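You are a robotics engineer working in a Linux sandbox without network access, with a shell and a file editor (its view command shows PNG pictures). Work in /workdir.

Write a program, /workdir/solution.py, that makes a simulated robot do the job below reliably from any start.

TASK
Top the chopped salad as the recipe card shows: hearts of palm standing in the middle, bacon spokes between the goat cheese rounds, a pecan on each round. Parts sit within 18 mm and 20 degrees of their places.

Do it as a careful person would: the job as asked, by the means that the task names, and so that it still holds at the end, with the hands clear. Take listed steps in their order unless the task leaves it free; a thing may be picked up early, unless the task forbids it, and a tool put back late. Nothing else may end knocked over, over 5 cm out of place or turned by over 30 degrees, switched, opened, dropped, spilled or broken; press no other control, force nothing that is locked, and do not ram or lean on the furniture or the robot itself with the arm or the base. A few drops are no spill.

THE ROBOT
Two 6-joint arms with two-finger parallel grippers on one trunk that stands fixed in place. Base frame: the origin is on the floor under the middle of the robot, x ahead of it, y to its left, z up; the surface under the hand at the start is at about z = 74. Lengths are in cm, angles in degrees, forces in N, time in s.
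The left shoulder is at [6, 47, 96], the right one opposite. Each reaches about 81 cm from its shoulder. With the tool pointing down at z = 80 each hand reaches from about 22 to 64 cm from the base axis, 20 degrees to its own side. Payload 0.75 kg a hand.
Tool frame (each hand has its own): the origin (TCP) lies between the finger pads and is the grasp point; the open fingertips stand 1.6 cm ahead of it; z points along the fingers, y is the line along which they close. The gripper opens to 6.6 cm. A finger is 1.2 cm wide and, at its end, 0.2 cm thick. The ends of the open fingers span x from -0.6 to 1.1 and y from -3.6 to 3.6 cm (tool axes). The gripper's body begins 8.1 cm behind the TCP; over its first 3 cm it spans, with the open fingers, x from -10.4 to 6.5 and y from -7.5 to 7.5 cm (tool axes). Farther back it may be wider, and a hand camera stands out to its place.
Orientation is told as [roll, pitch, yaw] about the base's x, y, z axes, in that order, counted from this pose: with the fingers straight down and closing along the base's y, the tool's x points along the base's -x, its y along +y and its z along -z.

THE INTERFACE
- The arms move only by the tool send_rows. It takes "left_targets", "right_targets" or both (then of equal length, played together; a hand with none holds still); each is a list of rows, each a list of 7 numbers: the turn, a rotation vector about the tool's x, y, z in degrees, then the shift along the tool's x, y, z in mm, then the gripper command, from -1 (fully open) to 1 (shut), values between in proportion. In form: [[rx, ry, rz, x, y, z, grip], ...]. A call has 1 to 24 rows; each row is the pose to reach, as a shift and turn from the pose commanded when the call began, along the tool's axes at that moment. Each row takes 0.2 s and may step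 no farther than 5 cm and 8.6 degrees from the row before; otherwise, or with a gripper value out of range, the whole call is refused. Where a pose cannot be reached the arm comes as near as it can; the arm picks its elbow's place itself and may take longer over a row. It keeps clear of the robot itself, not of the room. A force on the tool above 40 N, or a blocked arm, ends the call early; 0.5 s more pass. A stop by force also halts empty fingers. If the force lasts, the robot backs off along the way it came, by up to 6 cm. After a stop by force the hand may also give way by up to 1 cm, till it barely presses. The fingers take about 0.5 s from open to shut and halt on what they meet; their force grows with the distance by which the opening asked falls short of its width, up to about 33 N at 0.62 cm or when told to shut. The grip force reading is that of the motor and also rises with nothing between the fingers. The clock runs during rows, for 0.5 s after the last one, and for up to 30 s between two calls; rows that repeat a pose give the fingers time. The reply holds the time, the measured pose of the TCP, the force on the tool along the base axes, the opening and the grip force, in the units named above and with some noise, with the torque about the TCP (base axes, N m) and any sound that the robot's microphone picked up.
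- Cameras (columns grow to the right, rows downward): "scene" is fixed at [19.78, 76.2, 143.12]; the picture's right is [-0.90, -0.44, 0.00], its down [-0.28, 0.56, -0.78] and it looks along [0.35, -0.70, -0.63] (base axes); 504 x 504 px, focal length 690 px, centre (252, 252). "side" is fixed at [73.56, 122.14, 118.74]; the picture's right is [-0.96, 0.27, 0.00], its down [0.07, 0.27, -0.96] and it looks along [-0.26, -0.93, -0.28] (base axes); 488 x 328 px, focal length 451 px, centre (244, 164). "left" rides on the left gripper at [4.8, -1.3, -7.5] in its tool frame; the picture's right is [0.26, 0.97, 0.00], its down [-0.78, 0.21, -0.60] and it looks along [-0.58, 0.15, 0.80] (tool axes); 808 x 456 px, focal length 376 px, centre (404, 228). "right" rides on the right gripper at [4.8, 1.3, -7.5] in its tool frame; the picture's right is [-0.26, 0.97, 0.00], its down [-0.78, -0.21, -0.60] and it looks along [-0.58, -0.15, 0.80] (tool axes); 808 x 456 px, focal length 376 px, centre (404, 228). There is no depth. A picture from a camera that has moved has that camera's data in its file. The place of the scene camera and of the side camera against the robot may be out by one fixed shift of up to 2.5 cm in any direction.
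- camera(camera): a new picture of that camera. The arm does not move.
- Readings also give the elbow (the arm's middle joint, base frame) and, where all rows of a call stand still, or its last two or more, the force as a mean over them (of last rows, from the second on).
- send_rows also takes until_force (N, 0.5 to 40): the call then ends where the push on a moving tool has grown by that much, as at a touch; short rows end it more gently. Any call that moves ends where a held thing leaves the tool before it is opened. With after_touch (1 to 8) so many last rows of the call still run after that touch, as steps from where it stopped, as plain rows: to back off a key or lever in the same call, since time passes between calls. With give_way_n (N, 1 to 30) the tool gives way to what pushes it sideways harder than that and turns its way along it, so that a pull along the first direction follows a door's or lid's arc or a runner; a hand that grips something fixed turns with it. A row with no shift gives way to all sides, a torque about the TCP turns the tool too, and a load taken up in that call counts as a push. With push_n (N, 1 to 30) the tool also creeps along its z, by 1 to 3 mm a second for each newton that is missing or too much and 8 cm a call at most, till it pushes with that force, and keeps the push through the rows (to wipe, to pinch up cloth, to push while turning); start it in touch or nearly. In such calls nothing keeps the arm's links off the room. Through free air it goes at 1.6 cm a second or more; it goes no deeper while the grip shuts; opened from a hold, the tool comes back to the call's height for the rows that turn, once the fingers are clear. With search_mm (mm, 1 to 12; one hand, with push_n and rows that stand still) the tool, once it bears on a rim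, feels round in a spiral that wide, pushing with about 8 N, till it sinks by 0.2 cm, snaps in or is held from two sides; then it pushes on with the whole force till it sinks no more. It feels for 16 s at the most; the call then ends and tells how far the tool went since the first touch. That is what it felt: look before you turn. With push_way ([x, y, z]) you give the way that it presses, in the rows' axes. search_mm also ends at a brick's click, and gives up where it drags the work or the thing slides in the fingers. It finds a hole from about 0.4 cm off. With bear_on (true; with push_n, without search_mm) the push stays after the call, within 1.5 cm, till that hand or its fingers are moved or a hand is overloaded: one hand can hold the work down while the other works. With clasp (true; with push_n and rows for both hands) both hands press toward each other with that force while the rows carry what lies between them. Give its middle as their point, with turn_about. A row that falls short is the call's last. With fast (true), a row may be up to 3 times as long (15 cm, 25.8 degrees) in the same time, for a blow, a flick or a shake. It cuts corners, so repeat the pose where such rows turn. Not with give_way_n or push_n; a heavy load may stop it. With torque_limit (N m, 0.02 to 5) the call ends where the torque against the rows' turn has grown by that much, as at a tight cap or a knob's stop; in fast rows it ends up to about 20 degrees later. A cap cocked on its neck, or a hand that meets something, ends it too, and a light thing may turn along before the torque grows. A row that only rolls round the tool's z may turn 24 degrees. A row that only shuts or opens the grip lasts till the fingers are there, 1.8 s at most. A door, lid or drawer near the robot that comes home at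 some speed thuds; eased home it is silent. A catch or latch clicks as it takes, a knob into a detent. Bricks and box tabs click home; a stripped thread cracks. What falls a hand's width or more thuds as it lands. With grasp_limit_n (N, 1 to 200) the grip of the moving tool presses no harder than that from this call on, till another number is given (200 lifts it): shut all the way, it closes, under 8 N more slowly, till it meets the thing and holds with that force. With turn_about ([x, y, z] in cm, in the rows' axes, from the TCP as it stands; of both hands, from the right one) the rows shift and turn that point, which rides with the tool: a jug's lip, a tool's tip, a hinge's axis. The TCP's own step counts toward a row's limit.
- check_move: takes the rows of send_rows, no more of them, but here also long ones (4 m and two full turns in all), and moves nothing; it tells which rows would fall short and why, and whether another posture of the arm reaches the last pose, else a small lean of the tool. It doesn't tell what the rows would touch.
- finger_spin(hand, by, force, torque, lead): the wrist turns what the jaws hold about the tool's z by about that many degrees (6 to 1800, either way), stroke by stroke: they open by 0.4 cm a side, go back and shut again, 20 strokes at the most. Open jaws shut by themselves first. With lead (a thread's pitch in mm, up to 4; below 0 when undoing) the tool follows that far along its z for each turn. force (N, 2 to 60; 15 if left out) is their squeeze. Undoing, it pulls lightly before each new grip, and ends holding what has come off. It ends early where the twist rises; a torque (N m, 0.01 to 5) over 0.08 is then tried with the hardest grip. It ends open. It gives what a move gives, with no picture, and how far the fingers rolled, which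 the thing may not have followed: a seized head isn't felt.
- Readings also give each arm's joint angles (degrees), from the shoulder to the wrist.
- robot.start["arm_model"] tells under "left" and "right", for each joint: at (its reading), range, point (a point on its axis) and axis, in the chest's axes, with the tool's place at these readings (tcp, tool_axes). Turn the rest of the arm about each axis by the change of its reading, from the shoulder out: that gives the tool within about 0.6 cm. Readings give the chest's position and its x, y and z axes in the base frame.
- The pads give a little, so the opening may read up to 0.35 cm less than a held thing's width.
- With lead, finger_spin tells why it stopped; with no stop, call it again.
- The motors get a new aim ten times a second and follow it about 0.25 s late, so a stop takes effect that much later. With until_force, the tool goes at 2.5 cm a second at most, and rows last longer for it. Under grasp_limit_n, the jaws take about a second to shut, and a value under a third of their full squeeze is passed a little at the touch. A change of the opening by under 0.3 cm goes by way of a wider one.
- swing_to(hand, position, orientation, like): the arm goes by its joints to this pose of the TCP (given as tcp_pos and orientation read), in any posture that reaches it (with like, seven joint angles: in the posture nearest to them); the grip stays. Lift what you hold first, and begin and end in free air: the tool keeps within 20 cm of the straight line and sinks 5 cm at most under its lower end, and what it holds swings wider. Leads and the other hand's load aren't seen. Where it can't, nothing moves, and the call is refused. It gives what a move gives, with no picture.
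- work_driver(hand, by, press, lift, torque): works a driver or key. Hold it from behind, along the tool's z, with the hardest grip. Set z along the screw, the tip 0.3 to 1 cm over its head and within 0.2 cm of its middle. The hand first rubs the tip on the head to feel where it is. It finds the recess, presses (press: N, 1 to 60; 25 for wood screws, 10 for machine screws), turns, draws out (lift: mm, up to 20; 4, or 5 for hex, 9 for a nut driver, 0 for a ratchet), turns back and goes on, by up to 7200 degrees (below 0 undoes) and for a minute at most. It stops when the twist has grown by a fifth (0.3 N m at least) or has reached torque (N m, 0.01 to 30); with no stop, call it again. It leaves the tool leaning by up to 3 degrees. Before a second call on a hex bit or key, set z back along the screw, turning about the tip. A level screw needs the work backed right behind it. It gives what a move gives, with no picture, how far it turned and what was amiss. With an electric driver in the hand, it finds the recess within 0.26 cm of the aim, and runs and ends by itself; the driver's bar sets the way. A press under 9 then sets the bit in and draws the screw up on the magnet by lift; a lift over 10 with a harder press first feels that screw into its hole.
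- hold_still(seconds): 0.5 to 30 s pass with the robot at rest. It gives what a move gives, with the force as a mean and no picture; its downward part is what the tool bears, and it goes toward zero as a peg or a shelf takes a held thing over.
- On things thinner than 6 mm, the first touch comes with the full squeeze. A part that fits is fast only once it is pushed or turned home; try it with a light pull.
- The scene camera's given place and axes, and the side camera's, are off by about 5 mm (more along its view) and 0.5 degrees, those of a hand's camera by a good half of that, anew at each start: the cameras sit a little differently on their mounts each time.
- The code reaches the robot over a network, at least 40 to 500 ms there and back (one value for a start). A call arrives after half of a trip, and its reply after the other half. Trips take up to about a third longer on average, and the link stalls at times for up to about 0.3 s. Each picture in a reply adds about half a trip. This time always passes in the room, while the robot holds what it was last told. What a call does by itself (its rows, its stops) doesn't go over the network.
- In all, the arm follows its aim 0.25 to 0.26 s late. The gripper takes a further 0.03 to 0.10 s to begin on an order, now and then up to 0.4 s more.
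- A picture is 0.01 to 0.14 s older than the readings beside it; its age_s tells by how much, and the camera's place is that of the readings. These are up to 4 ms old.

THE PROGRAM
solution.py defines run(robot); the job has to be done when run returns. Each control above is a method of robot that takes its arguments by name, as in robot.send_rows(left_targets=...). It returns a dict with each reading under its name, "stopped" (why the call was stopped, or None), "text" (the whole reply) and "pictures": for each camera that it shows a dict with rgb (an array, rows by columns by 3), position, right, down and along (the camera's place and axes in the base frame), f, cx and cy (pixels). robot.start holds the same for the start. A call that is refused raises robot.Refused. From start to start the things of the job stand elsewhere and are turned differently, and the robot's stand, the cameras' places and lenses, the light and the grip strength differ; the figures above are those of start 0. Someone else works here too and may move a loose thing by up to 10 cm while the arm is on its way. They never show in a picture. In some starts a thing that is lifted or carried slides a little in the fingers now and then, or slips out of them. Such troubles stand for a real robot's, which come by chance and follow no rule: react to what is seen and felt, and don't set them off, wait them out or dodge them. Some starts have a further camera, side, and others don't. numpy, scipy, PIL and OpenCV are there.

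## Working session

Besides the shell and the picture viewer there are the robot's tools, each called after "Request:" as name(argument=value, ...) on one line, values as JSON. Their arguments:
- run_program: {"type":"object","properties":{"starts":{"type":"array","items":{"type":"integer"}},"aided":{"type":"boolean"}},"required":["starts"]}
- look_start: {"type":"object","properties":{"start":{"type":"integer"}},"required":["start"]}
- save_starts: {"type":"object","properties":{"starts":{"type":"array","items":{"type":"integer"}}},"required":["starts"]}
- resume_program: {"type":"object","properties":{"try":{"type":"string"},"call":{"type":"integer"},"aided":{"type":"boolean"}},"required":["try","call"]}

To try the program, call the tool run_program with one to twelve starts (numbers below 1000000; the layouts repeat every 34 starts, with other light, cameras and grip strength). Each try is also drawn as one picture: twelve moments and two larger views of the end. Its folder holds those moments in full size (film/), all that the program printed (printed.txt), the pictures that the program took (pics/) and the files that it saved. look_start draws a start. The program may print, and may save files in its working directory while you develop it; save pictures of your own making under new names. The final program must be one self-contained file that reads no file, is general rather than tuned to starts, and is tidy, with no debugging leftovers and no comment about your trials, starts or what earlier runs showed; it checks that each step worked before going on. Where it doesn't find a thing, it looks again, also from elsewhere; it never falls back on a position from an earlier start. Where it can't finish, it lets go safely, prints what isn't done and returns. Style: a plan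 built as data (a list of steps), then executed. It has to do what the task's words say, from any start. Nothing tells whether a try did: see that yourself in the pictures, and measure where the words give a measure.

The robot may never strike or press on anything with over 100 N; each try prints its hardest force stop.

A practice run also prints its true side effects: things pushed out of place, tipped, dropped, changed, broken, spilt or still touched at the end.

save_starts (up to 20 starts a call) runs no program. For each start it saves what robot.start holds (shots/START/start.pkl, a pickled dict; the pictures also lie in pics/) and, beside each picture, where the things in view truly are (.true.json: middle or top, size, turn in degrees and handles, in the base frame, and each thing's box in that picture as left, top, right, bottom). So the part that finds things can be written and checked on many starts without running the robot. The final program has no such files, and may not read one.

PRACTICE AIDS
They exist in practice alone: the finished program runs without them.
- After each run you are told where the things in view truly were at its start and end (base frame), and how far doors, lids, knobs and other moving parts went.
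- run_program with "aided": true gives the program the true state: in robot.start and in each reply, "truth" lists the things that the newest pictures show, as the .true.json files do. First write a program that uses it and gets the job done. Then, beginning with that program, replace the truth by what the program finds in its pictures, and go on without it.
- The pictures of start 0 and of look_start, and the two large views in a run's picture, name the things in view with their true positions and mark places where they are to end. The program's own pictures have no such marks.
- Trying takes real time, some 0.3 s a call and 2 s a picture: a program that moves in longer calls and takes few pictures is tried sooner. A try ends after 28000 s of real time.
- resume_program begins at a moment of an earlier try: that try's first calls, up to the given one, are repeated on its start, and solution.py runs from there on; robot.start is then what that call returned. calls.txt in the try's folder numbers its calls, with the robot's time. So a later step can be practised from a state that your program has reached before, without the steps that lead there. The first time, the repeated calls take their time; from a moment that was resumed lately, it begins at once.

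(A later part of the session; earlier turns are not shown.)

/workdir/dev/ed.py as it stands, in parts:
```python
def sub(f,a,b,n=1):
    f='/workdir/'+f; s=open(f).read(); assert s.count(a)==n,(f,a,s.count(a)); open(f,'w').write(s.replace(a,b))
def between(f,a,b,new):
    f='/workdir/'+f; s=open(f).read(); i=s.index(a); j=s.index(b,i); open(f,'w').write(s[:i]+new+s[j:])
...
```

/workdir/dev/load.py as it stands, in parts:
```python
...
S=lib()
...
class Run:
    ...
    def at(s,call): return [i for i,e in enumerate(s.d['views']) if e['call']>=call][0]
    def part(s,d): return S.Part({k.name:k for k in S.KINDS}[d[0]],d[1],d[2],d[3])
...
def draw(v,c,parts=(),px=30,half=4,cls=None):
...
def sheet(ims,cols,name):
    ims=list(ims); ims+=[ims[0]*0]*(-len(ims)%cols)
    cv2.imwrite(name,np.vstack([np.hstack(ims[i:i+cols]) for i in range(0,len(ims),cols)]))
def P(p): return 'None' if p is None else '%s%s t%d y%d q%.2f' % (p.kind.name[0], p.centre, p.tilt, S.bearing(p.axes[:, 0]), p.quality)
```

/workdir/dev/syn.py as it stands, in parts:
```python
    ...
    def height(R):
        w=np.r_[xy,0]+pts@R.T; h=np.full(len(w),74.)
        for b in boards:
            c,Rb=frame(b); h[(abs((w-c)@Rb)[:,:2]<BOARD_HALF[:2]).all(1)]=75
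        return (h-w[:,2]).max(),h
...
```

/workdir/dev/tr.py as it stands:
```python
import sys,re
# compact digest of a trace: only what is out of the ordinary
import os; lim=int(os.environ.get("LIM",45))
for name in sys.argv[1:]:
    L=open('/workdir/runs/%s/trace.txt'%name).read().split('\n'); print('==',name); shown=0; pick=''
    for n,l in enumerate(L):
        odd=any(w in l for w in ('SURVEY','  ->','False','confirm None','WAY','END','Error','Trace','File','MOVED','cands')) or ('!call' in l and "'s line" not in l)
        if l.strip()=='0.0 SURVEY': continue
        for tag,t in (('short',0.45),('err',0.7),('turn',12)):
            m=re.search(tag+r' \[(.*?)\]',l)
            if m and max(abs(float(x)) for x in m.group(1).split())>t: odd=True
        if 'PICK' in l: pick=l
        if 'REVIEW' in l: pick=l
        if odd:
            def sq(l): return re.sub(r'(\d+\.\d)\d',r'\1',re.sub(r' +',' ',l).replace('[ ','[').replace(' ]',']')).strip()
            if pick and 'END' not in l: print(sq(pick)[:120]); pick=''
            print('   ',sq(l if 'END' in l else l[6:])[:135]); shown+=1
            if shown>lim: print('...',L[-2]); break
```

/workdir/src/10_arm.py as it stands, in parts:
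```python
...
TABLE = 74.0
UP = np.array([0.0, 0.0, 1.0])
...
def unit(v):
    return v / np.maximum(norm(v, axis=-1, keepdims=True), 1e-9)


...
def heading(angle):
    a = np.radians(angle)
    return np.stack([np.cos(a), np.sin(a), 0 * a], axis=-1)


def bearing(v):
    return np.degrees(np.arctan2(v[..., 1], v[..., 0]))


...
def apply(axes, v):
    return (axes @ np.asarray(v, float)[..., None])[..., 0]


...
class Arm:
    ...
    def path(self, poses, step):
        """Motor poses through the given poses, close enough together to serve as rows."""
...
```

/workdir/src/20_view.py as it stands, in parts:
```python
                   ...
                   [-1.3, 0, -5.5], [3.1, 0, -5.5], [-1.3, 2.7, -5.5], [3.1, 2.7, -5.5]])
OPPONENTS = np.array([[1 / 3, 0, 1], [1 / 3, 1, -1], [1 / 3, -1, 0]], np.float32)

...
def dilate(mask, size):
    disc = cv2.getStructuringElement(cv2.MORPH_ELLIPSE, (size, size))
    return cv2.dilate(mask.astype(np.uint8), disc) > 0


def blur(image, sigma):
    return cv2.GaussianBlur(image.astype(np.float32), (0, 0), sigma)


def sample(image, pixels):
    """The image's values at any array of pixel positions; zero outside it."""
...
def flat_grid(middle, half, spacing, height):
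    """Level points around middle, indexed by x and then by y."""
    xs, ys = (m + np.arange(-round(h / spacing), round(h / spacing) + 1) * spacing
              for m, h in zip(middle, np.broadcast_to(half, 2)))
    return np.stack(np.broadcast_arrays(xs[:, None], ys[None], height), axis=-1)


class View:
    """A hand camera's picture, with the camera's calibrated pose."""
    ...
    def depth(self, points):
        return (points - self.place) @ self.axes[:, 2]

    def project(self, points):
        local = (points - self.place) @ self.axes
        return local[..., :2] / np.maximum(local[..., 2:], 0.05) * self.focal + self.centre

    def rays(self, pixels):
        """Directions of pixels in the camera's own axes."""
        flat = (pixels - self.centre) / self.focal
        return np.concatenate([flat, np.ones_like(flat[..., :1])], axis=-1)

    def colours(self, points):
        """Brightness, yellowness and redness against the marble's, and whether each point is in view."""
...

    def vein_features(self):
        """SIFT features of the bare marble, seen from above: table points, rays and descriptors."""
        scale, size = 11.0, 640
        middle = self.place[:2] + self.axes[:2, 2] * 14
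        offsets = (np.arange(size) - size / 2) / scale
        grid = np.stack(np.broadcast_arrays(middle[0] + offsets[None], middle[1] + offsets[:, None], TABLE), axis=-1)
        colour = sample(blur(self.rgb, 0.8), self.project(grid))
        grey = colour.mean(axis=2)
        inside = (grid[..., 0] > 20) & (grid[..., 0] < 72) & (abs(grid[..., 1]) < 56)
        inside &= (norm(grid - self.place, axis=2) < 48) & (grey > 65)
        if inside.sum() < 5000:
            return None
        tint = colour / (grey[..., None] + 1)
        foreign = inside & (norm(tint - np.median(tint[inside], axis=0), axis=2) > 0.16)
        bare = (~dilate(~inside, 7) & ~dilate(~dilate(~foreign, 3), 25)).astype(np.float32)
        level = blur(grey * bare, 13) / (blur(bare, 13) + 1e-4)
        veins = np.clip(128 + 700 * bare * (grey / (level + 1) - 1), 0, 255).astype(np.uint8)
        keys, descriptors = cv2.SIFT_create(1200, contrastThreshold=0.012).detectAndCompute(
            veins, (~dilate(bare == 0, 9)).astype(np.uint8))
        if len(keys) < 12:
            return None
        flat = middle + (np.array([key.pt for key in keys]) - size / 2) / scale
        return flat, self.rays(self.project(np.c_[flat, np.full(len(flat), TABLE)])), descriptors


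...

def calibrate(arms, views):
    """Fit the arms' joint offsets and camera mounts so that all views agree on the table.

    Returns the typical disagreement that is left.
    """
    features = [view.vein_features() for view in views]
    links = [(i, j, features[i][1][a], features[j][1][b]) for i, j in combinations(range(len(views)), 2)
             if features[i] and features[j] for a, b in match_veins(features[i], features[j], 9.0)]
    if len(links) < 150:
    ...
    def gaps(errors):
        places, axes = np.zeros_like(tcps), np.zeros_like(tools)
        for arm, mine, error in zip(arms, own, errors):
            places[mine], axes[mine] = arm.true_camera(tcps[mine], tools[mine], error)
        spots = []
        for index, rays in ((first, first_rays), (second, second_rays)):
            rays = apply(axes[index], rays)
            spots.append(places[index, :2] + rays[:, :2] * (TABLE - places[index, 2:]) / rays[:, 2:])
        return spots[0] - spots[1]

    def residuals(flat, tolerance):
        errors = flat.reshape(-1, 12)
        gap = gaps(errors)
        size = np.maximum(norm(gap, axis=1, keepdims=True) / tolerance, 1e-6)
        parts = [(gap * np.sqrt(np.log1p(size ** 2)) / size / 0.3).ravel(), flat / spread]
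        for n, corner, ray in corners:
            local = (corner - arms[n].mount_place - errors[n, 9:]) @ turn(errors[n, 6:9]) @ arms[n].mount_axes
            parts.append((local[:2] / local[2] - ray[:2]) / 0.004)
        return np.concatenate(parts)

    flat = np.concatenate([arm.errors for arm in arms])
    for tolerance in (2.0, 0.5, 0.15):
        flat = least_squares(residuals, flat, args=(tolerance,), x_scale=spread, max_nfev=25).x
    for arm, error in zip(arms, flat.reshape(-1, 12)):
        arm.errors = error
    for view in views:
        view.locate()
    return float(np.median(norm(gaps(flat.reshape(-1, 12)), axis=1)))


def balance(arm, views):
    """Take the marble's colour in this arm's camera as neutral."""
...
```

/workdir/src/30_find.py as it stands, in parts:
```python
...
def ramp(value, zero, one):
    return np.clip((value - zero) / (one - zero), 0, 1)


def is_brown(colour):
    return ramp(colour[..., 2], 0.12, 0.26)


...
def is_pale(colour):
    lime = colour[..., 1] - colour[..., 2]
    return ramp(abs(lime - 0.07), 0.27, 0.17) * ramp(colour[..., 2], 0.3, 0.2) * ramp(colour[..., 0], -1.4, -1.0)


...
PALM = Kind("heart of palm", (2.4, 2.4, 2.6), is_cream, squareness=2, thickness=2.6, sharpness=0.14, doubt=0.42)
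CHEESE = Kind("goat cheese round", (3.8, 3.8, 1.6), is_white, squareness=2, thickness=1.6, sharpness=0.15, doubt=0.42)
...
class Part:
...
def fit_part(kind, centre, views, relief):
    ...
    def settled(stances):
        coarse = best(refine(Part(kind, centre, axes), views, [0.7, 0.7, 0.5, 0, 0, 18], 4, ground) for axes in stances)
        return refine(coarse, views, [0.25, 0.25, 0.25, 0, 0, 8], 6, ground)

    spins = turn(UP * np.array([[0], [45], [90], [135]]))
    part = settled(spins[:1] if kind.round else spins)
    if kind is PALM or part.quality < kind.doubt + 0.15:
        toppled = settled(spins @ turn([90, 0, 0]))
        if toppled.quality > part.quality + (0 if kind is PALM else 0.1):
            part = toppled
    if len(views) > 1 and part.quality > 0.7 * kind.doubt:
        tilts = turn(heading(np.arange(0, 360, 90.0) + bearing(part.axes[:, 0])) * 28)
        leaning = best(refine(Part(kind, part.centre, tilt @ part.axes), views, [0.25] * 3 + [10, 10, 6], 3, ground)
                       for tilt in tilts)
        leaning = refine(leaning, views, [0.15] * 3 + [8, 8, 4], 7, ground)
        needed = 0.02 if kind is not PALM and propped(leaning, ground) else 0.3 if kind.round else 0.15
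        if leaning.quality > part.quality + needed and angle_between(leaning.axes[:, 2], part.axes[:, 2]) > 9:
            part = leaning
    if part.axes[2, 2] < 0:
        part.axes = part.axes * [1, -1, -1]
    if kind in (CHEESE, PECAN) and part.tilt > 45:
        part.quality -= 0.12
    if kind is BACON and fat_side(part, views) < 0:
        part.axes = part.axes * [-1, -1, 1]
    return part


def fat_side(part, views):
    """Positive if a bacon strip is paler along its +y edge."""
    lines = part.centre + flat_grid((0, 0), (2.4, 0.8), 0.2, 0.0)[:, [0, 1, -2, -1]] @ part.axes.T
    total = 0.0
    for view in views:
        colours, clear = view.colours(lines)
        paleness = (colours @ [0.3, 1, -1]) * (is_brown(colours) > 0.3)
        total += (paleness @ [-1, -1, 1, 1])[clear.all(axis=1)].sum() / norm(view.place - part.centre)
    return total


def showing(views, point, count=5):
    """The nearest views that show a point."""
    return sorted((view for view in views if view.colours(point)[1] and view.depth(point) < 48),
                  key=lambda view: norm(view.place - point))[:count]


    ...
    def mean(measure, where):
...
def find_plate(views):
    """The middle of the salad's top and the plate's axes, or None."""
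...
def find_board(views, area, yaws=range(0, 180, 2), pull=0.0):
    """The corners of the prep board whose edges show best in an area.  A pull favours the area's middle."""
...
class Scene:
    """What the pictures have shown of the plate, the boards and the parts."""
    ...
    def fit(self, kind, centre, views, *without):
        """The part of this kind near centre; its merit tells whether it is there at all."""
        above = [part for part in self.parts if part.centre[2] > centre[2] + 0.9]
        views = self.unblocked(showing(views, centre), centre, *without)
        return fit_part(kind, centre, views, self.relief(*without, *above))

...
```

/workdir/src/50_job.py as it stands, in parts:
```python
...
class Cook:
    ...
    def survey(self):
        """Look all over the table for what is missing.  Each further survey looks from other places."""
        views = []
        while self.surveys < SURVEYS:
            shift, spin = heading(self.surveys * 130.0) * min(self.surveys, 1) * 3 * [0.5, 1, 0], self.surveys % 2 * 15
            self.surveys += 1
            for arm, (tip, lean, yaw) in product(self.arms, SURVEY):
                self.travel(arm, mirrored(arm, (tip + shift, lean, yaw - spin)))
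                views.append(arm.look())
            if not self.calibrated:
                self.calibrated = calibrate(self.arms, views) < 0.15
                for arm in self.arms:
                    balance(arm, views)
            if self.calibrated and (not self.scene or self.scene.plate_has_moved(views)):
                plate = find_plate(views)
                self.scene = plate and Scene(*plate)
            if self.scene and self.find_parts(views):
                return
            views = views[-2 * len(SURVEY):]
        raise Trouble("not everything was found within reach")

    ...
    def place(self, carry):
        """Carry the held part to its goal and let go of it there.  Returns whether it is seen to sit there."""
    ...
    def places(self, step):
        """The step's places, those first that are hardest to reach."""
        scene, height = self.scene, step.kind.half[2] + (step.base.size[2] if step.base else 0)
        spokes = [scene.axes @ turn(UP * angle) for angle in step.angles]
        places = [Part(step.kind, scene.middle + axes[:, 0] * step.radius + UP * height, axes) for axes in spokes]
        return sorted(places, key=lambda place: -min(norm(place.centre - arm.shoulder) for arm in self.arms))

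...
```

```bash
cd /workdir; python3 dev/score.py $(ls runs | grep ^046); LIM=8 python3 dev/tr.py 046_start8 046_start39 046_start252 046_start290 | cut -c1-170;  LIM=40 python3 dev/tr.py 046_start304 | cut -c1-190
```

```text
046_start252 OK  h 4/1/6 mm | b 3/2/2 mm 1/0/1 deg | g 4/1/3 mm | c 9/2/5 mm 3/1/3 deg
046_start290 OK  h 1/6/7 mm | b 2/4/2 mm 2/1/4 deg | g 2/1/1 mm | c 1/5/3 mm 2/2/2 deg
046_start304 BAD h 0/2/5 mm | b 2/4/3 mm 1/0/3 deg | g 1/164/117 mm dz1.7 | c 314/197/294 mm 2/42/54 deg dz4.4
046_start39 OK  h 3/4/3 mm | b 6/2/1 mm 2/0/0 deg | g 1/3/2 mm | c 8/2/5 mm 16/0/1 deg
046_start8 OK  h 1/0/2 mm | b 3/1/4 mm 3/1/1 deg | g 9/1/3 mm | c 6/1/3 mm 1/4/1 deg
== 046_start8
199.7 PICK call 88 left cost 5.7 h[74.8 25.3 75.2] t0 y-32 q0.5 => h[53.6 3. 78.1] t0 y88 q0.0
    !call 92 None [6.6, -1.4, -2.5] w 6.6 ["left hand out of reach, approached as far as the arm can: row 6 (row 6: the arm can't take that
    confirm None TRUE[54.1 2.9 78.1] t0 y26
    placed False h[53.6 3. 78.1] t0 y88 q0.0 err [0. 0. 0.] TRUE[54.1 2.9 78.1] t0 y26
    -> h[53.6 2.7 78.0] t0 y-28 q0.5 TRUE[54.1 2.9 78.1] t0 y26
538.7 PICK call 244 left cost 0.4 g[51.6 32.3 75.7] t0 y-35 q0.8 => g[53.8 7.6 77.6] t0 y88 q0.0
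    placed True g[53.0 7.3 77.5] t0 y91 q0.7 err [-0.8 -0.2 -0.1] TRUE[53.5 7.4 77.6] t0 y62
735.5 PICK call 340 left cost 0.7 p[32.9 -9.0 74.4] t0 y89 q1.0 => p[53.2 7.4 78.8] t0 y88 q0.0
    !call 351 stopped in row 1 (left hand): the held thing left the tool; the commanded pose is now the measured one [0.8, -0.4, 0.7] w 0.0
    picked False w 3.9
    -> p[33.0 -9.3 74.2] t0 y93 q1.0 TRUE[33.6 -9.1 74.5] t0 y93
786.2 PICK call 362 left cost 1.0 p[33.0 -9.3 74.2] t0 y93 q1.0 => p[53.2 7.4 78.8] t0 y88 q0.0
    -> p[46.0 -16.7 75.1] t35 y58 q1.0 TRUE[46.7 -16.5 75.2] t37 y-121
...  928.3 END cpu 73 pictures 84 calls 428
== 046_start39
391.3 PICK call 173 right cost 4.4 b[63.8 -24.1 74.5] t0 y66 q0.9 => b[62.0 0.5 77.3] t0 y56 q0.0
    confirm None TRUE[61.3 -29.2 74.5] t0 y67
    picked False w 6.6
    cands b[59.6 -32.3 74.6] t0 y61 q0.9 ; b[63.2 -23.3 74.4] t0 y-6 q0.0
    -> b[59.6 -32.3 74.6] t0 y61 q0.9 TRUE[59.9 -31.7 74.5] t0 y63
809.1 REVIEW
    -> p[42.0 -23.4 75.2] t39 y98 q1.0 TRUE[42.1 -22.9 75.4] t40 y96
    1021.6 END cpu 79 pictures 96 calls 460
== 046_start252
76.7 PICK call 45 left cost 0.8 h[30.7 10.2 75.3] t0 y-26 q0.6 => h[56. 5.3 78.1] t0 y1 q0.0
    confirm None TRUE[31.3 10.1 75.3] t0 y-6
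    picked False w 6.6
    -> h[30.6 10.2 75.2] t0 y-40 q0.7 TRUE[31.3 10.1 75.3] t0 y-6
306.4 PICK call 148 left cost 1.6 b[32.8 -0.1 74.5] t0 y-87 q0.9 => b[57.3 -0.4 77.3] t0 y-58 q0.0
    -> b[62. -15.3 75.4] t0 y0 q0.9 TRUE[62.5 -15.5 75.5] t0 y-2
421.3 PICK call 202 left cost 1.7 b[32.6 -0.2 74.4] t0 y91 q0.9 => b[57.1 11.1 77.3] t0 y60 q0.0
    -> b[66.4 -23.9 75.4] t0 y-33 q0.9 TRUE[66.9 -24.2 75.5] t0 y-35
569.1 REVIEW
    -> g[52.2 21.8 75.6] t34 y-33 q0.7 TRUE[53. 21.6 75.7] t32 y-78
769.6 PICK call 380 left cost 1.8 p[32.9 -0.0 74.4] t0 y90 q1.0 => p[60.6 5.2 78.8] t0 y1 q0.0
    placed True p[60.4 6.1 78.8] t0 y0 q0.9 err [-0.1 0.8 -0.0] TRUE[61. 5.9 78.9] t0 y177
815.8 PICK call 403 right cost 0.7 p[56.7 -33.3 75.3] t0 y20 q0.9 => p[50.5 -0.6 78.8] t0 y-119 q0.0
    -> p[52.3 -14.6 75.] t47 y17 q0.8 TRUE[52.9 -14.8 75.] t51 y-163
876.5 PICK call 431 right cost 6.2 p[52.3 -14.6 75.] t47 y17 q0.8 => p[33. 0. 74.4] t0 y0 q0.0
    ease [52.2 -14.4 74.7] lean10 slack 1.2 short [0.1 0.1 0.5] calls 4 aim-pose [0.1 -0.1 0.3] sup 6.3
... 1012.5 END cpu 121 pictures 103 calls 494
== 046_start290
294.9 REVIEW
    -> b[47.2 -50.4 75.0] t9 y-78 q0.9 TRUE[47.4 -50.1 75.1] t11 y-79
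327.3 PICK call 143 right cost 1.4 b[47.2 -50.4 75.0] t9 y-78 q0.9 => b[56.9 -0.1 77.3] t0 y59 q0.0
    -> b[54.5 -30.5 74.9] t10 y-31 q0.9 TRUE[54.6 -30.3 75.] t10 y-33
520.8 PICK call 239 left cost 3.8 g[54.7 28.2 75.9] t0 y-25 q0.8 => g[33. 0. 74.8] t0 y0 q0.0
    picked False w 5.5
    cands g[47.3 26.2 75.7] t0 y-31 q0.8 ; g[46.5 34.4 75.6] t0 y-14 q0.3
    -> g[47.3 26.2 75.7] t0 y-31 q0.8 TRUE[47.1 26.5 75.8] t0 y0
600.2 PICK call 275 right cost 1.3 g[33.0 9.2 74.7] t0 y0 q0.5 => g[60.3 -5.9 77.6] t0 y0 q0.0
    confirm None TRUE[32.8 9.4 74.8] t0 y4
    picked False w 6.5
    cands g[32.9 9.2 74.5] t0 y-22 q0.5 ; g[46.1 8.3 75.6] t0 y-12 q0.3
    -> g[32.9 9.2 74.5] t0 y-22 q0.5 TRUE[32.8 9.4 74.8] t0 y4
...  971.7 END cpu 69 pictures 94 calls 446
== 046_start304
299.2 REVIEW
    -> b[57.4 -23.0 75.4] t0 y15 q0.9 TRUE[57.1 -23.2 75.5] t0 y15
329.0 PICK call 151 right cost 1.8 b[57.4 -23.0 75.4] t0 y15 q0.9 => b[56.2 1.0 77.3] t0 y60 q0.0
    -> b[61.2 -39.3 74.9] t10 y-159 q0.9 TRUE[60.9 -39.5 75.1] t10 y-162
539.2 PICK call 257 right cost 1.4 g[32.9 0.0 74.7] t0 y-3 q0.5 => g[59.7 -4.6 77.6] t0 y1 q0.0
    !call 268 stopped in row 1 (right hand): the held thing left the tool; the commanded pose is now the measured one [-1.5, 0.1, 0.7] w 0.
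    cands g[32.9 -0.1 74.8] t0 y-18 q0.5 ; g[48.3 10.2 75.2] t44 y12 q0.4
    -> g[32.9 -0.1 74.8] t0 y-18 q0.5 TRUE[32.9 -0.2 74.8] t0 y40
660.5 PICK call 318 left cost 3.2 g[56.3 42.7 74.6] t0 y-29 q0.4 => g[33. 0. 74.8] t0 y0 q0.0
    !call 329 stopped in row 19 (left hand): the held thing left the tool; the commanded pose is now the measured one [3.9, -6.6, -1.0] w 1
    cands g[47.3 4.8 77.1] t89 y2 q0.4 ; g[45.8 8.9 75.8] t89 y120 q0.3
    SURVEY
    cands g[51.6 -16.3 77.3] t76 y-6 q0.3 ; g[32.8 2.2 74.8] t0 y-2 q0.3
    cands g[53.7 -17.4 76.5] t0 y-17 q0.3 ; g[78.0 5.8 74.9] t0 y-8 q0.3
    cands g[78.0 5.8 74.9] t0 y1 q0.3 ; g[53.7 -17.5 76.5] t0 y-29 q0.3
    cands g[52.5 -16.3 77.3] t75 y0 q0.4 ; g[33.2 1.8 74.6] t0 y-17 q0.3
    cands g[52.4 -16.3 77.2] t75 y179 q0.3 ; g[78.3 5.5 74.9] t0 y15 q0.3
    1710.7 END cpu 137 pictures 266 calls 780
```

```bash
cd /workdir; grep -n "" runs/046_start304/trace.txt | awk -F: '$1>0' | sed -n '/ 660.5 PICK/,+24p' | cut -c1-200; cat > dev/t5.py <<'E'
import sys; sys.path.insert(0,'dev')
from load import *
from numpy.linalg import norm
R=Run('046_start304'); c=np.array([33.3,1.8,75.9])
i0=R.at(329)
print([a.marble for a in R.arms.values()])
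print([t for t in R[i0].truth if 'goat' in t['name']])
V=[R[i] for i in range(i0,i0+45)]
V=[v for v in V if v.colours(c)[1] and v.depth(c)<40]
print([v.index for v in V],[v.arm.side[0] for v in V])
sheet([draw(v,c,px=26,half=5) for v in V[:12]],6,'/tmp/a.png')
E
python3 dev/t5.py
```

```text
128: 660.5 PICK call 318 left cost 3.2 g[56.38 42.77 74.6 ] t0 y-29 q0.49 => g[33.   0.  74.8] t0 y0 q0.00
129: 665.8   confirm g[56.41 42.69 74.56] t0 y-25 q0.57  TRUE[56.7 42.4 74.8] t0 y22
130: 672.5   ease [56.41 42.69 74.12] lean0 slack 8.4 short [0.03 0.07 0.01] calls 4 aim-pose [0.33 0.42 0.06] sup 2.7
131: 676.9   grip calls 3 slid [0.16 0.04 0.13] sup -0.2 g 12.1
132: 676.9   picked True w 3.69
133: 683.0    !call 329 stopped in row 19 (left hand): the held thing left the tool; the commanded pose is now the measured one [3.9, -6.6, -1.0] w 1.31 ['heard: thud', 'stopped in row 19 (left hand):
134: 685.8   grip calls 2 slid [0.   0.08 0.02] sup -2.3 g 0.1
135: 685.8 AGAIN call 331 g[33.75  1.21 74.8 ] t0 y-25 q0.57
136: 698.9   study g[33.75  1.21 74.8 ] t0 y-25 q0.57 -> g[33.26  1.89 75.91] t89 y72 q0.26  TRUE[33.3  1.8 75.9] t90 y73
137: 698.9   cands g[47.35  4.8  77.11] t89 y2 q0.45 ; g[45.8   8.97 75.89] t89 y120 q0.32
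138: 715.9   study g[47.35  4.8  77.11] t89 y2 q0.45 -> g[46.5   5.26 77.68] t89 y28 q0.22  TRUE[49.6  0.9 77.6] t0 y-94
139: 715.9 SURVEY
140: 817.1   cands g[ 51.64 -16.33  77.36] t76 y-6 q0.38 ; g[32.8   2.21 74.85] t0 y-2 q0.37
141: 838.3   study g[ 51.64 -16.33  77.36] t76 y-6 q0.38 -> g[ 52.73 -16.99  77.64] t80 y2 q0.35  TRUE[59.5 -4.9 77.6] t0 y-74
142: 857.5   study g[32.8   2.21 74.85] t0 y-2 q0.37 -> g[33.22  1.84 74.88] t0 y-7 q0.29  TRUE[33.3  1.8 75.9] t90 y73
143: 879.1   study g[ 47.56 -16.6   76.89] t0 y-7 q0.32 -> g[ 49.33 -16.74  77.65] t71 y-14 q0.28  TRUE[59.5 -4.9 77.6] t0 y-74
144: 901.0   study g[50.24 10.44 74.4 ] t0 y-27 q0.29 -> g[49.46 10.3  75.07] t0 y-6 q0.28  TRUE[49.6  0.9 77.6] t0 y-94
145: 922.4   study g[ 43.36 -13.21  76.58] t0 y-9 q0.27 -> g[ 42.91 -12.59  77.15] t0 y-20 q0.27  TRUE[49.6  0.9 77.6] t0 y-94
146:1027.8   cands g[ 53.71 -17.46  76.55] t0 y-17 q0.33 ; g[78.04  5.86 74.9 ] t0 y-8 q0.32
147:1053.2   study g[ 53.71 -17.46  76.55] t0 y-17 q0.33 -> g[ 53.38 -17.71  76.48] t0 y-17 q0.25  TRUE[59.5 -4.9 77.6] t0 y-74
148:1074.4   study g[78.04  5.86 74.9 ] t0 y-8 q0.32 -> g[79.39  5.08 74.98] t0 y18 q0.33  TRUE[59.5 -4.9 77.6] t0 y-74
149:1088.9   study g[33.3   1.87 75.96] t89 y74 q0.30 -> g[33.24  1.85 75.88] t89 y73 q0.26  TRUE[33.3  1.8 75.9] t90 y73
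150:1103.2   study g[50.38 10.44 74.49] t0 y-25 q0.29 -> g[49.46 10.31 75.  ] t0 y-5 q0.28  TRUE[49.6  0.9 77.6] t0 y-94
151:1118.5   study g[56.25 10.41 75.38] t0 y-24 q0.29 -> g[56.22 10.34 75.16] t0 y-14 q0.26  TRUE[49.6  0.9 77.6] t0 y-94
152:1220.3   cands g[78.02  5.86 74.94] t0 y1 q0.35 ; g[ 53.76 -17.51  76.55] t0 y-29 q0.32
[array([4.98, 0.11, 0.08], dtype=float32), array([5.11, 0.14, 0.08], dtype=float32)]
[{'name': 'goat cheese round', 'centre': [33.3, 1.8, 75.9], 'size': [3.8, 3.8, 1.6], 'yaw': 73.0, 'tilt': 90, 'foot_top_z': [73.3, 78.5]}, {'name': 'goat cheese round', 'centre': [59.5, -4.9, 77.6], 'size': [3.8, 3.8, 1.6], 'yaw': -74.0, 'tilt': 0, 'foot_top_z': [76.8, 78.4]}, {'name': 'goat cheese round', 'centre': [49.6, 0.9, 77.6], 'size': [3.8, 3.8, 1.6], 'yaw': -94.0, 'tilt': 0, 'foot_top_z': [76.8, 78.4]}]
[70, 71, 72, 73, 75, 83, 96, 98, 102, 103, 104, 107, 108, 110, 113, 114] ['l', 'l', 'l', 'l', 'l', 'l', 'r', 'r', 'l', 'l', 'l', 'r', 'l', 'l', 'r', 'l']
```

View /tmp/a.png

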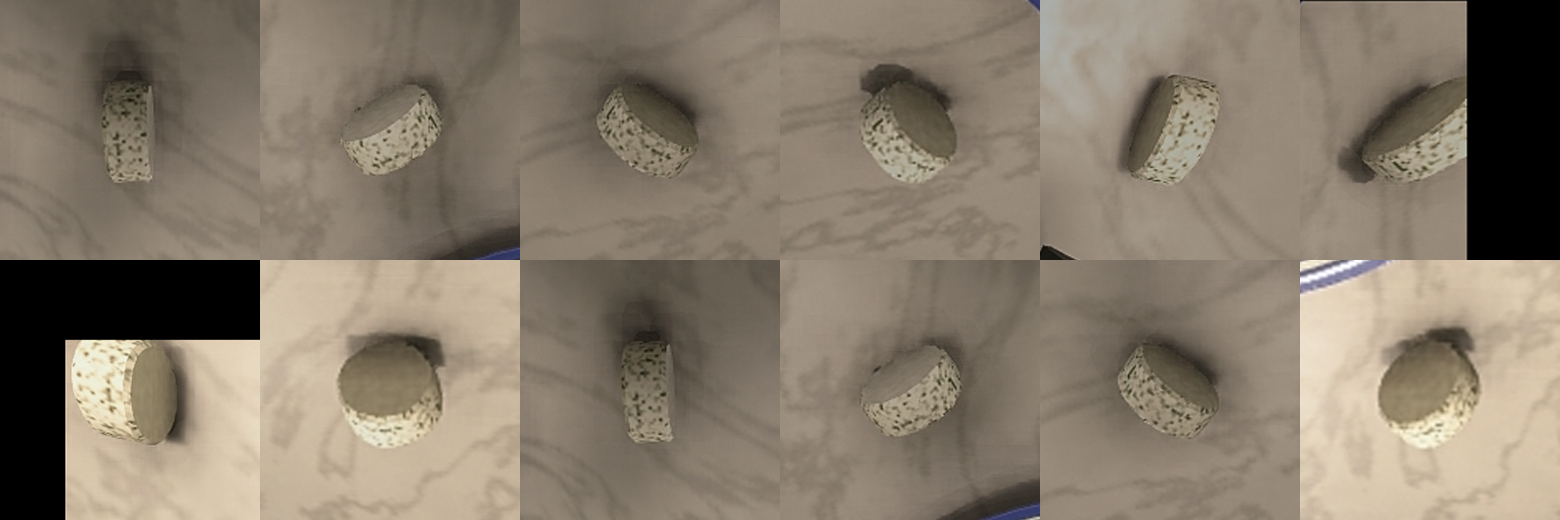

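```bash
cd /workdir; cat > dev/t6.py <<'E'
import sys; sys.path.insert(0,'dev')
from load import *
from numpy.linalg import norm
from sol import heading,UP,unit,ramp,is_pale,is_blue
def speck(part,views):
    out=heading(np.arange(0,360,4.0))
    band=part.centre+(out[:,None]*part.kind.half[0]+UP*np.array([[-0.3],[-.15],[0],[.15],[0.3]]))@part.axes.T
    A=[];B=[];C=[]
    for v in views:
        col,clear=v.colours(band)
        ok=clear.all(axis=1)&(out@part.axes.T@unit(v.place-part.centre)>0.45)
        ok&=np.roll(ok,1)&np.roll(ok,-1)
        b=col[...,0]
        along=abs(2*b-np.roll(b,1,0)-np.roll(b,-1,0))[:,1:-1]; across=abs(np.diff(b,2,axis=1))
        A+=list(np.minimum(along,across)[ok].ravel()); B+=list(is_pale(col[ok,1:-1]).ravel()); C+=list(col[ok].reshape(-1,3))
    if len(A)<10: return 'none'
    A=np.array(A);B=np.array(B)
    return 'n%d med %.3f pale %.2f cue %.2f col %s'%(len(A),np.median(A),B.mean(),(ramp(A,0.02,0.06)*B).mean(),np.median(C,axis=0))
if __name__=='__main__':
  for name in sys.argv[1:]:
    R=Run(name); seen=set()
    for e in R.events:
        if e['tag'] in('study','confirm') and e['part'] and 'goat' in e['part'][0]:
            p=R.part(e['part']); n=3 if e['tag']=='study' else 1
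            key=(tuple(np.round(p.centre[:2]/2)),p.tilt>45,n)
            if key in seen: continue
            seen.add(key)
            V=[R[i] for i in range(e['view']-n+1,e['view']+1)]
            T=[t for v in V for t in v.truth or [] if 'goat' in t['name']]
            true=any(norm(t['centre']-p.centre)<1.0 for t in T)
            print(name[9:],'T' if true else 'F',n,P(p),speck(p,V))
E
python3 dev/t6.py 046_start304 046_start252 046_start8 046_start290 | sort -k2,2 -s | cut -c1-130
```

```text
304 F 3 g[46.5   5.26 77.68] t89 y28 q0.22 n261 med 0.033 pale 0.41 cue 0.13 col [-0.42  0.27 -0.1 ]
304 F 3 g[ 52.73 -16.99  77.64] t80 y2 q0.35 n252 med 0.009 pale 0.92 cue 0.13 col [-0.17 -0.   -0.01]
304 F 3 g[33.22  1.84 74.88] t0 y-7 q0.29 n24 med 0.006 pale 1.00 cue 0.01 col [-0.22  0.01  0.01]
304 F 3 g[ 49.33 -16.74  77.65] t71 y-14 q0.28 n249 med 0.013 pale 0.92 cue 0.15 col [-0.17 -0.   -0.02]
304 F 3 g[49.46 10.3  75.07] t0 y-6 q0.28 none
304 F 3 g[ 42.91 -12.59  77.15] t0 y-20 q0.27 n54 med 0.015 pale 0.87 cue 0.10 col [-0.58 -0.02 -0.02]
304 F 3 g[ 53.38 -17.71  76.48] t0 y-17 q0.25 n18 med 0.006 pale 0.85 cue 0.04 col [-0.86 -0.02  0.01]
304 F 3 g[79.39  5.08 74.98] t0 y18 q0.33 n219 med 0.067 pale 0.89 cue 0.57 col [-0.47  0.03 -0.01]
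304 F 3 g[56.22 10.34 75.16] t0 y-14 q0.26 n54 med 0.005 pale 1.00 cue 0.00 col [-0.22  0.01  0.02]
304 F 3 g[ 52.79 -17.02  77.57] t78 y175 q0.33 n261 med 0.015 pale 0.77 cue 0.09 col [-0.4   0.01 -0.01]
304 F 3 g[53.96 10.56 75.46] t0 y-9 q0.27 none
304 F 3 g[ 52.63 -16.09  77.56] t0 y-17 q0.26 n27 med 0.038 pale 0.95 cue 0.44 col [ 0.07 -0.04 -0.03]
304 F 3 g[41.97 -0.11 77.58] t89 y53 q0.23 n264 med 0.023 pale 0.45 cue 0.10 col [-0.32  0.05 -0.07]
304 F 3 g[61.2  29.73 75.26] t0 y2 q0.24 n21 med 0.004 pale 1.00 cue 0.00 col [-0.33  0.02  0.02]
304 F 3 g[79.7   4.87 75.05] t0 y3 q0.35 n222 med 0.062 pale 0.84 cue 0.52 col [-0.42  0.05 -0.02]
252 F 1 g[54.02 40.99 75.87] t0 y-32 q0.88 none
290 F 3 g[56.43 30.61 75.88] t0 y-4 q0.14 n66 med 0.002 pale 1.00 cue 0.00 col [-0.14  0.3   0.16]
304 T 3 g[56.38 42.77 74.6 ] t0 y-29 q0.49 n27 med 0.051 pale 0.99 cue 0.58 col [-0.69  0.07  0.02]
304 T 1 g[55.73 24.4  75.82] t0 y-21 q0.91 none
304 T 1 g[32.97  0.05 74.73] t0 y-3 q0.53 none
304 T 3 g[33.  -0.1 74.8] t0 y-9 q0.52 none
304 T 1 g[59.65 -4.73 77.49] t0 y3 q0.80 none
304 T 1 g[56.67 14.37 75.78] t0 y-23 q0.73 n72 med 0.074 pale 1.00 cue 0.72 col [-0.5   0.1   0.04]
304 T 1 g[49.64  1.1  77.52] t0 y120 q0.81 none
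304 T 1 g[56.41 42.69 74.56] t0 y-25 q0.57 none
304 T 3 g[33.26  1.89 75.91] t89 y72 q0.26 n255 med 0.051 pale 1.00 cue 0.58 col [-0.09  0.05 -0.01]
252 T 3 g[52.25 21.89 75.67] t34 y-33 q0.75 n159 med 0.030 pale 1.00 cue 0.45 col [ 0.01  0.04 -0.01]
252 T 1 g[52.24 21.89 75.62] t34 y-32 q0.86 none
252 T 1 g[60.57  5.26 77.57] t0 y0 q0.82 n42 med 0.027 pale 1.00 cue 0.29 col [-0.58  0.12 -0.04]
252 T 1 g[53.23 29.01 75.85] t0 y-22 q0.99 none
252 T 1 g[50.48 -0.59 77.53] t0 y-117 q0.82 none
252 T 1 g[50.5  11.04 77.53] t0 y119 q0.76 none
8 T 1 g[54.14 25.69 75.79] t0 y-32 q0.79 n84 med 0.085 pale 1.00 cue 0.75 col [-0.21  0.1   0.04]
8 T 1 g[58.99 -2.5  77.5 ] t0 y-34 q0.77 n36 med 0.041 pale 0.69 cue 0.34 col [-0.63  0.22 -0.06]
8 T 1 g[51.61 32.42 75.78] t0 y-35 q0.98 none
8 T 1 g[53.01  7.39 77.5 ] t0 y91 q0.77 none
8 T 1 g[48.75 41.13 75.64] t0 y-44 q0.94 none
8 T 1 g[47.56 -2.26 77.56] t0 y-152 q0.83 none
290 T 1 g[54.78 28.29 75.88] t0 y-25 q0.89 none
290 T 1 g[47.24 26.32 75.78] t0 y-33 q0.90 none
290 T 1 g[33.06  9.29 74.78] t0 y0 q0.52 none
290 T 3 g[32.9   9.24 74.58] t0 y-17 q0.53 n21 med 0.041 pale 1.00 cue 0.47 col [-0.67  0.07  0.01]
290 T 1 g[32.92  9.34 74.59] t0 y-22 q0.48 n75 med 0.041 pale 0.95 cue 0.50 col [-0.86  0.1   0.02]
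290 T 1 g[60.39 -5.99 77.51] t0 y-2 q0.83 none
290 T 1 g[53.97 13.66 75.91] t0 y-26 q0.86 n69 med 0.044 pale 1.00 cue 0.53 col [-0.39  0.11  0.04]
290 T 1 g[50.1  -0.16 77.51] t0 y118 q0.82 none
290 T 1 g[54.43 20.92 75.88] t0 y-23 q0.88 none
290 T 1 g[32.85 -0.1  74.77] t0 y0 q0.51 none
290 T 1 g[ 50.17 -11.82  77.54] t0 y-118 q0.85 none
```

```bash
cd /workdir; cp -r src src_046; cat > /tmp/e.py <<'E'
import sys; sys.path.insert(0,'dev'); from ed import *
sub(F,"(0 if kind is PALM else 0.1):","(0 if kind is PALM or shows_herbs(toppled, views) else 0.1):")
sub(F,"        part.quality -= 0.12\n","        part.quality += 0.12 if shows_herbs(part, views) else -0.12\n")
sub(F,'def fat_side(part, views):','''def shows_herbs(part, views):
    """Whether a part is a cheese round whose rim is seen to be speckled."""
    outward, specks = heading(np.arange(0, 360, 4.0)) @ part.axes.T, []
    rim = part.centre + outward[:, None] * CHEESE.half[0] + np.linspace(-0.3, 0.3, 5)[:, None] * part.axes[:, 2]
    for view in views:
        colours, clear = view.colours(rim)
        light, facing = colours[..., 0], clear.all(axis=1) & (outward @ unit(view.place - part.centre) > 0.5)
        rough = np.minimum(abs(np.diff(light[:, 1:-1], 2, axis=0)), abs(np.diff(light[1:-1], 2, axis=1)))
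        specks += list((ramp(rough, 0.02, 0.06) * is_pale(colours[1:-1, 1:-1]))[facing[1:-1]])
    return part.kind is CHEESE and len(specks) > 15 and np.mean(specks) > 0.3


def fat_side(part, views):''')
between(V,'    def vein_features(self):','        if inside.sum() < 5000:','''    def from_above(self):
        """Table points on a level grid, their colours, and which of them show the table's free part."""
        grid = flat_grid(self.place[:2] + self.axes[:2, 2] * 14, 29, 1 / DETAIL, TABLE)
        colour = sample(blur(self.rgb, 0.8), self.project(grid))
        inside = (abs(grid[..., :2] - [46, 0]) < [26, 56]).all(axis=2)
        return grid, colour, inside & (norm(grid - self.place, axis=2) < 48) & (colour.mean(axis=2) > 65)

    def features(self, grid, pixels, traits):
        points = grid[0, 0] + np.c_[np.reshape(pixels, (-1, 2))[:, ::-1] / DETAIL, np.zeros(len(pixels))]
        return points[:, :2], self.rays(self.project(points)), traits

    def brown_features(self):
        """The middles of the brown parts that are wholly in view: table points, rays and areas."""
        grid, _, inside = self.from_above()
        colours, clear = self.colours(grid)
        brown = ~dilate(~dilate(is_brown(colours) > 0.5, 7), 7)
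        _, labels, stats, middles = cv2.connectedComponentsWithStats(brown.astype(np.uint8))
        areas = stats[:, cv2.CC_STAT_AREA] / DETAIL ** 2
        whole = np.setdiff1d(np.flatnonzero((areas > 4.5) & (areas < 20)), labels[dilate(~(inside & clear), 5)])
        return self.features(grid, middles[whole], areas[whole])

    def vein_features(self):
        """SIFT features of the bare marble: table points, rays and descriptors."""
        grid, colour, inside = self.from_above()
''')
E
cat dev/ed.py; python3 /tmp/e.py; grep -n "def vein_features" -A22 src/20_view.py
```

```text
def sub(f,a,b,n=1):
    f='/workdir/'+f; s=open(f).read(); assert s.count(a)==n,(f,a,s.count(a)); open(f,'w').write(s.replace(a,b))
def between(f,a,b,new):
    f='/workdir/'+f; s=open(f).read(); i=s.index(a); j=s.index(b,i); open(f,'w').write(s[:i]+new+s[j:])
A,V,F,PL,J='src/10_arm.py','src/20_view.py','src/30_find.py','src/40_plan.py','src/50_job.py'
139:    def vein_features(self):
140-        """SIFT features of the bare marble: table points, rays and descriptors."""
141-        grid, colour, inside = self.from_above()
142-        if inside.sum() < 5000:
143-            return None
144-        tint = colour / (grey[..., None] + 1)
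145-        foreign = inside & (norm(tint - np.median(tint[inside], axis=0), axis=2) > 0.16)
146-        bare = (~dilate(~inside, 7) & ~dilate(~dilate(~foreign, 3), 25)).astype(np.float32)
147-        level = blur(grey * bare, 13) / (blur(bare, 13) + 1e-4)
148-        veins = np.clip(128 + 700 * bare * (grey / (level + 1) - 1), 0, 255).astype(np.uint8)
149-        keys, descriptors = cv2.SIFT_create(1200, contrastThreshold=0.012).detectAndCompute(
150-            veins, (~dilate(bare == 0, 9)).astype(np.uint8))
151-        if len(keys) < 12:
152-            return None
153-        flat = middle + (np.array([key.pt for key in keys]) - size / 2) / scale
154-        return flat, self.rays(self.project(np.c_[flat, np.full(len(flat), TABLE)])), descriptors
155-
156-
157-def match_veins(first, second, radius):
158-    """Index pairs of features that show the same spot of the table."""
159-    near = (norm(first[0][:, None] - second[0][None], axis=2) < radius).astype(np.uint8)
160-    pairs = np.array([(m[0].queryIdx, m[0].trainIdx) for m in cv2.BFMatcher().knnMatch(first[2], second[2], 2, near)
161-                      if len(m) == 2 and m[0].distance < min(0.72 * m[1].distance, 270)])
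```

```bash
cd /workdir; cat > /tmp/e.py <<'E'
import sys; sys.path.insert(0,'dev'); from ed import *
sub(V,"        tint = colour / (grey[..., None] + 1)\n","        tint = colour / (colour.mean(axis=2, keepdims=True) + 1)\n        grey = colour @ [0.15, 0.3, 0.55]           # blue is the last to wash out\n")
between(V,"        if len(keys) < 12:","\n\ndef match_veins","        return self.features(grid, [key.pt for key in keys], descriptors) if len(keys) >= 12 else None\n")
sub(V,"OPPONENTS = np","DETAIL = 11.0               # pixels to a centimetre in a picture seen from above\nOPPONENTS = np")
between(V,"def calibrate(arms, views):","    own = [",'''def match_browns(first, second, radius):
    """Index pairs of blobs that may show the same part."""
    alike = abs(np.log(first[2][:, None] / second[2][None])) < 0.3
    return np.argwhere(alike & (norm(first[0][:, None] - second[0][None], axis=2) < radius))


def link_views(views):
    """For each spot that two views share: their indexes, their rays to it, its least and greatest height."""
    links = []
    for find, match, heights in ((View.vein_features, match_veins, (0, 0)),
                                 (View.brown_features, match_browns, (0.5, 1.5))):
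        found = list(map(find, views))
        links += [(i, j, found[i][1][a], found[j][1][b], *heights) for i, j in combinations(range(len(views)), 2)
                  if found[i] and found[j] for a, b in match(found[i], found[j], 9.0)]
    return links


def calibrate(arms, views):
    """Fit the arms' joint offsets and camera mounts so that all views agree on the table.

    Returns on how many spots they agree, for the arm that has fewest.
    """
    links = link_views(views)
    if not links:
        return 0
    first, second, first_rays, second_rays, lowest, highest = map(np.array, zip(*links))
''')
between(V,"        spots = []\n","\n    def residuals",'''        gap, drift = 0.0, 0.0
        for sign, index, rays in ((1, first, first_rays), (-1, second, second_rays)):
            rays = apply(axes[index], rays)
            slopes = rays[:, :2] / rays[:, 2:]
            gap, drift = gap + sign * (places[index, :2] + slopes * (TABLE - places[index, 2:])), drift + sign * slopes
        heights = np.clip(-(gap * drift).sum(axis=1) / ((drift ** 2).sum(axis=1) + 1e-9), lowest, highest)
        return gap + drift * heights[:, None]
''')
sub(V,"    return float(np.median(norm(gaps(flat.reshape(-1, 12)), axis=1)))\n","    agreed = norm(gaps(flat.reshape(-1, 12)), axis=1) < 0.15\n    return min((agreed & (mine[first] | mine[second])).sum() for mine in own)\n")
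sub(J,"calibrate(self.arms, views) < 0.15","calibrate(self.arms, views) >= 80")
E
python3 /tmp/e.py; cat > dev/t7.py <<'E'
import sys,time; sys.path.insert(0,'dev')
from load import *
from numpy.linalg import norm
for name in sys.argv[1:]:
    two=name.endswith('+'); R=Run(name.rstrip('+')); arms=list(R.arms.values()); old=[a.errors for a in arms]
    V=R.survey+([R[i] for i in range(35,55)] if two else [])
    T={tuple(t['centre']):t for v in V for t in v.truth if t['size'][0]<7}.values()
    def check():
        for a in arms: S.balance(a,V)
        sc=S.Scene(*S.find_plate(V)); sc.boards=[S.find_board(V,a) for a in S.BOARD_AREAS]; out={'L':[],'R':[]}
        for t in T:
            k={'h':S.PALM,'g':S.CHEESE,'b':S.BACON,'c':S.PECAN}[t['name'][0]]
            if k is S.PALM: continue
            p=sc.fit(k,np.array(t['centre']),V); out['L' if k.round else 'R'].append(np.r_[p.centre-t['centre'],p.quality])
        return ' '.join('%s %s sd %.2f'%(k,np.median(v,axis=0),np.std(v,axis=0)[:2].mean()) for k,v in out.items())
    a0=check()
    for a in arms: a.errors=np.zeros(12); a.marble=np.array([5.2,0.11,0.07],np.float32)
    R.cache.clear(); V=[R[v.index] for v in V]
    t=time.time(); n=S.calibrate(arms,V)
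    print(name,'agree',n,'%.0fs'%(time.time()-t),'browns',sum(len(v.brown_features()[0]) for v in V),'change',[(a.errors-o)[1:6] for a,o in zip(arms,old)])
    print('   old',a0); print('   new',check())
E
(python3 dev/t7.py 039_start180 039_start180+ 046_start8 046_start304 > /tmp/o1 2>&1 & python3 dev/t7.py 046_start39 046_start252 046_start290 > /tmp/o2 2>&1; wait); cat /tmp/o1 /tmp/o2
```

```text
039_start180 agree 19 19s browns 19 change [array([ 0.  , -0.  ,  0.01, -0.  , -0.01]), array([ 0.04,  0.05, -3.88, -1.25,  0.29])]
   old L [-0.17 -1.45  0.14  0.84] sd 0.08 R [-2.23 -0.05 -0.46  0.49] sd 0.36
   new L [-0.17 -1.44  0.15  0.84] sd 0.07 R [-0.29 -1.4   0.13  0.68] sd 0.61
039_start180+ agree 141 36s browns 41 change [array([ 0.11, -0.09,  0.  ,  0.03,  0.01]), array([ 0.03,  0.17, -4.05, -1.27,  0.3 ])]
   old L [-0.17 -1.46  0.15  0.88] sd 0.08 R [-2.12  0.26 -0.59  0.54] sd 0.42
   new L [-0.17 -1.46  0.11  0.88] sd 0.08 R [-0.29 -1.15  0.    0.65] sd 1.24
046_start8 agree 587 15s browns 1 change [array([-0.01,  0.02,  0.  , -0.02,  0.02]), array([ 0.01, -0.01, -0.01,  0.  , -0.  ])]
   old L [-0.54 -0.09 -0.02  0.86] sd 0.04 R [-0.57 -0.2  -0.06  0.96] sd 0.04
   new L [-0.54 -0.08 -0.03  0.84] sd 0.03 R [-0.56 -0.19 -0.06  0.96] sd 0.04
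046_start304 agree 986 17s browns 0 change [array([-0.  ,  0.02,  0.01, -0.01, -0.01]), array([-0.02,  0.01, -0.  ,  0.  ,  0.01])]
   old L [-0.16  0.31  0.01  0.83] sd 0.07 R [ 0.34  0.13 -0.12  0.98] sd 0.10
   new L [-0.16  0.31 -0.    0.83] sd 0.07 R [ 0.34  0.13 -0.11  0.98] sd 0.10
046_start39 agree 603 20s browns 0 change [array([ 0.02, -0.01, -0.02, -0.01,  0.02]), array([-0.  ,  0.  ,  0.01, -0.  , -0.01])]
   old L [ 0.51 -0.5   0.12  0.84] sd 0.03 R [-0.16 -0.58 -0.09  0.98] sd 0.18
   new L [ 0.52 -0.49  0.11  0.84] sd 0.03 R [-0.15 -0.59 -0.09  0.98] sd 0.20
046_start252 agree 813 19s browns 2 change [array([-0.01, -0.01, -0.02,  0.01,  0.01]), array([ 0.  ,  0.01, -0.01, -0.02,  0.01])]
   old L [-0.82  0.31  0.05  0.84] sd 0.03 R [-0.52  0.18 -0.11  0.96] sd 0.03
   new L [-0.81  0.32  0.06  0.85] sd 0.03 R [-0.51  0.17 -0.11  0.96] sd 0.03
046_start290 agree 992 21s browns 6 change [array([ 0.02, -0.01,  0.01,  0.01, -0.  ]), array([-0.01,  0.01, -0.  , -0.02,  0.02])]
   old L [ 0.2  -0.38  0.11  0.85] sd 0.05 R [-0.08 -0.25 -0.1   0.97] sd 0.08
   new L [ 0.22 -0.38  0.1   0.84] sd 0.05 R [-0.07 -0.29 -0.1   0.97] sd 0.05
```

```bash
cd /workdir; cat > dev/t8.py <<'E'
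import sys,time; sys.path.insert(0,'dev')
from load import *
from numpy.linalg import norm
R=Run('039_start180'); arms=list(R.arms.values())
arms[1].errors=arms[1].errors+np.r_[0,0.03,0.17,-4.05,-1.27,0.3,np.zeros(6)]
R.cache.clear(); V=[R[i] for i in range(0,35)]
for a in arms: S.balance(a,V[:20])
print([a.marble for a in arms])
T={tuple(t['centre']):t for v in V for t in v.truth if t['size'][0]<7}.values()
sc=S.Scene(*S.find_plate(V[:20])); sc.boards=[S.find_board(V[:20],a) for a in S.BOARD_AREAS]
print(sc.middle,S.bearing(sc.axes[:,0]),[(b.mean(0),S.bearing(b[4]-b[0])) for b in sc.boards])
ims=[];im2=[]
for t in T:
    k={'h':S.PALM,'g':S.CHEESE,'b':S.BACON,'c':S.PECAN}[t['name'][0]]
    if k.round: continue
    c=np.array(t['centre'])+[-0.2,-1.4,0]
    p=sc.fit(k,c,V[:20]); q=sc.fit(k,c,V); print(t['centre'],t['yaw'],t['tilt'],P(p),P(q))
    v=S.showing(V,c)[0]; ims.append(draw(v,c,[q],px=32)); im2.append(draw(v,c,[q],px=32,cls=S.is_brown))
sheet(ims+im2,6,'/tmp/a.png')
E
python3 dev/t8.py
```

```text
[array([5.34, 0.12, 0.07], dtype=float32), array([5.38, 0.13, 0.08], dtype=float32)]
[56.3 -5.4 76.8] 3.0000000000000004 [(array([50.75, 22.25, 74.5 ]), np.float64(87.99999999999999)), (array([ 48.75, -38.25,  74.5 ]), np.float64(91.99999999999999))]
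[34.5, -22.1, 74.5] 62.0 0 b[ 34.86 -23.68  74.73] t22 y61 q0.76 b[ 34.79 -23.69  74.37] t28 y-119 q0.74
[58.5, -47.6, 75.3] -92.0 16 b[ 57.46 -50.18  75.01] t19 y-89 q0.75 b[ 57.34 -50.13  75.22] t23 y-88 q0.76
[67.0, -30.3, 74.5] 96.0 0 b[ 66.86 -32.98  74.5 ] t0 y89 q0.59 b[ 66.97 -33.03  74.29] t0 y91 q0.57
[44.0, -29.3, 75.5] 12.0 0 p[ 43.79 -31.28  75.4 ] t0 y8 q0.65 p[ 43.92 -31.29  75.27] t0 y7 q0.80
[45.2, -34.3, 75.5] -70.0 0 p[ 44.84 -36.25  75.72] t43 y111 q0.83 p[ 44.88 -36.26  75.34] t0 y108 q0.95
[46.4, -39.4, 75.5] 164.0 0 p[ 46.3  -40.82  75.18] t0 y104 q0.46 p[ 45.87 -41.44  75.24] t0 y-18 q0.88
```

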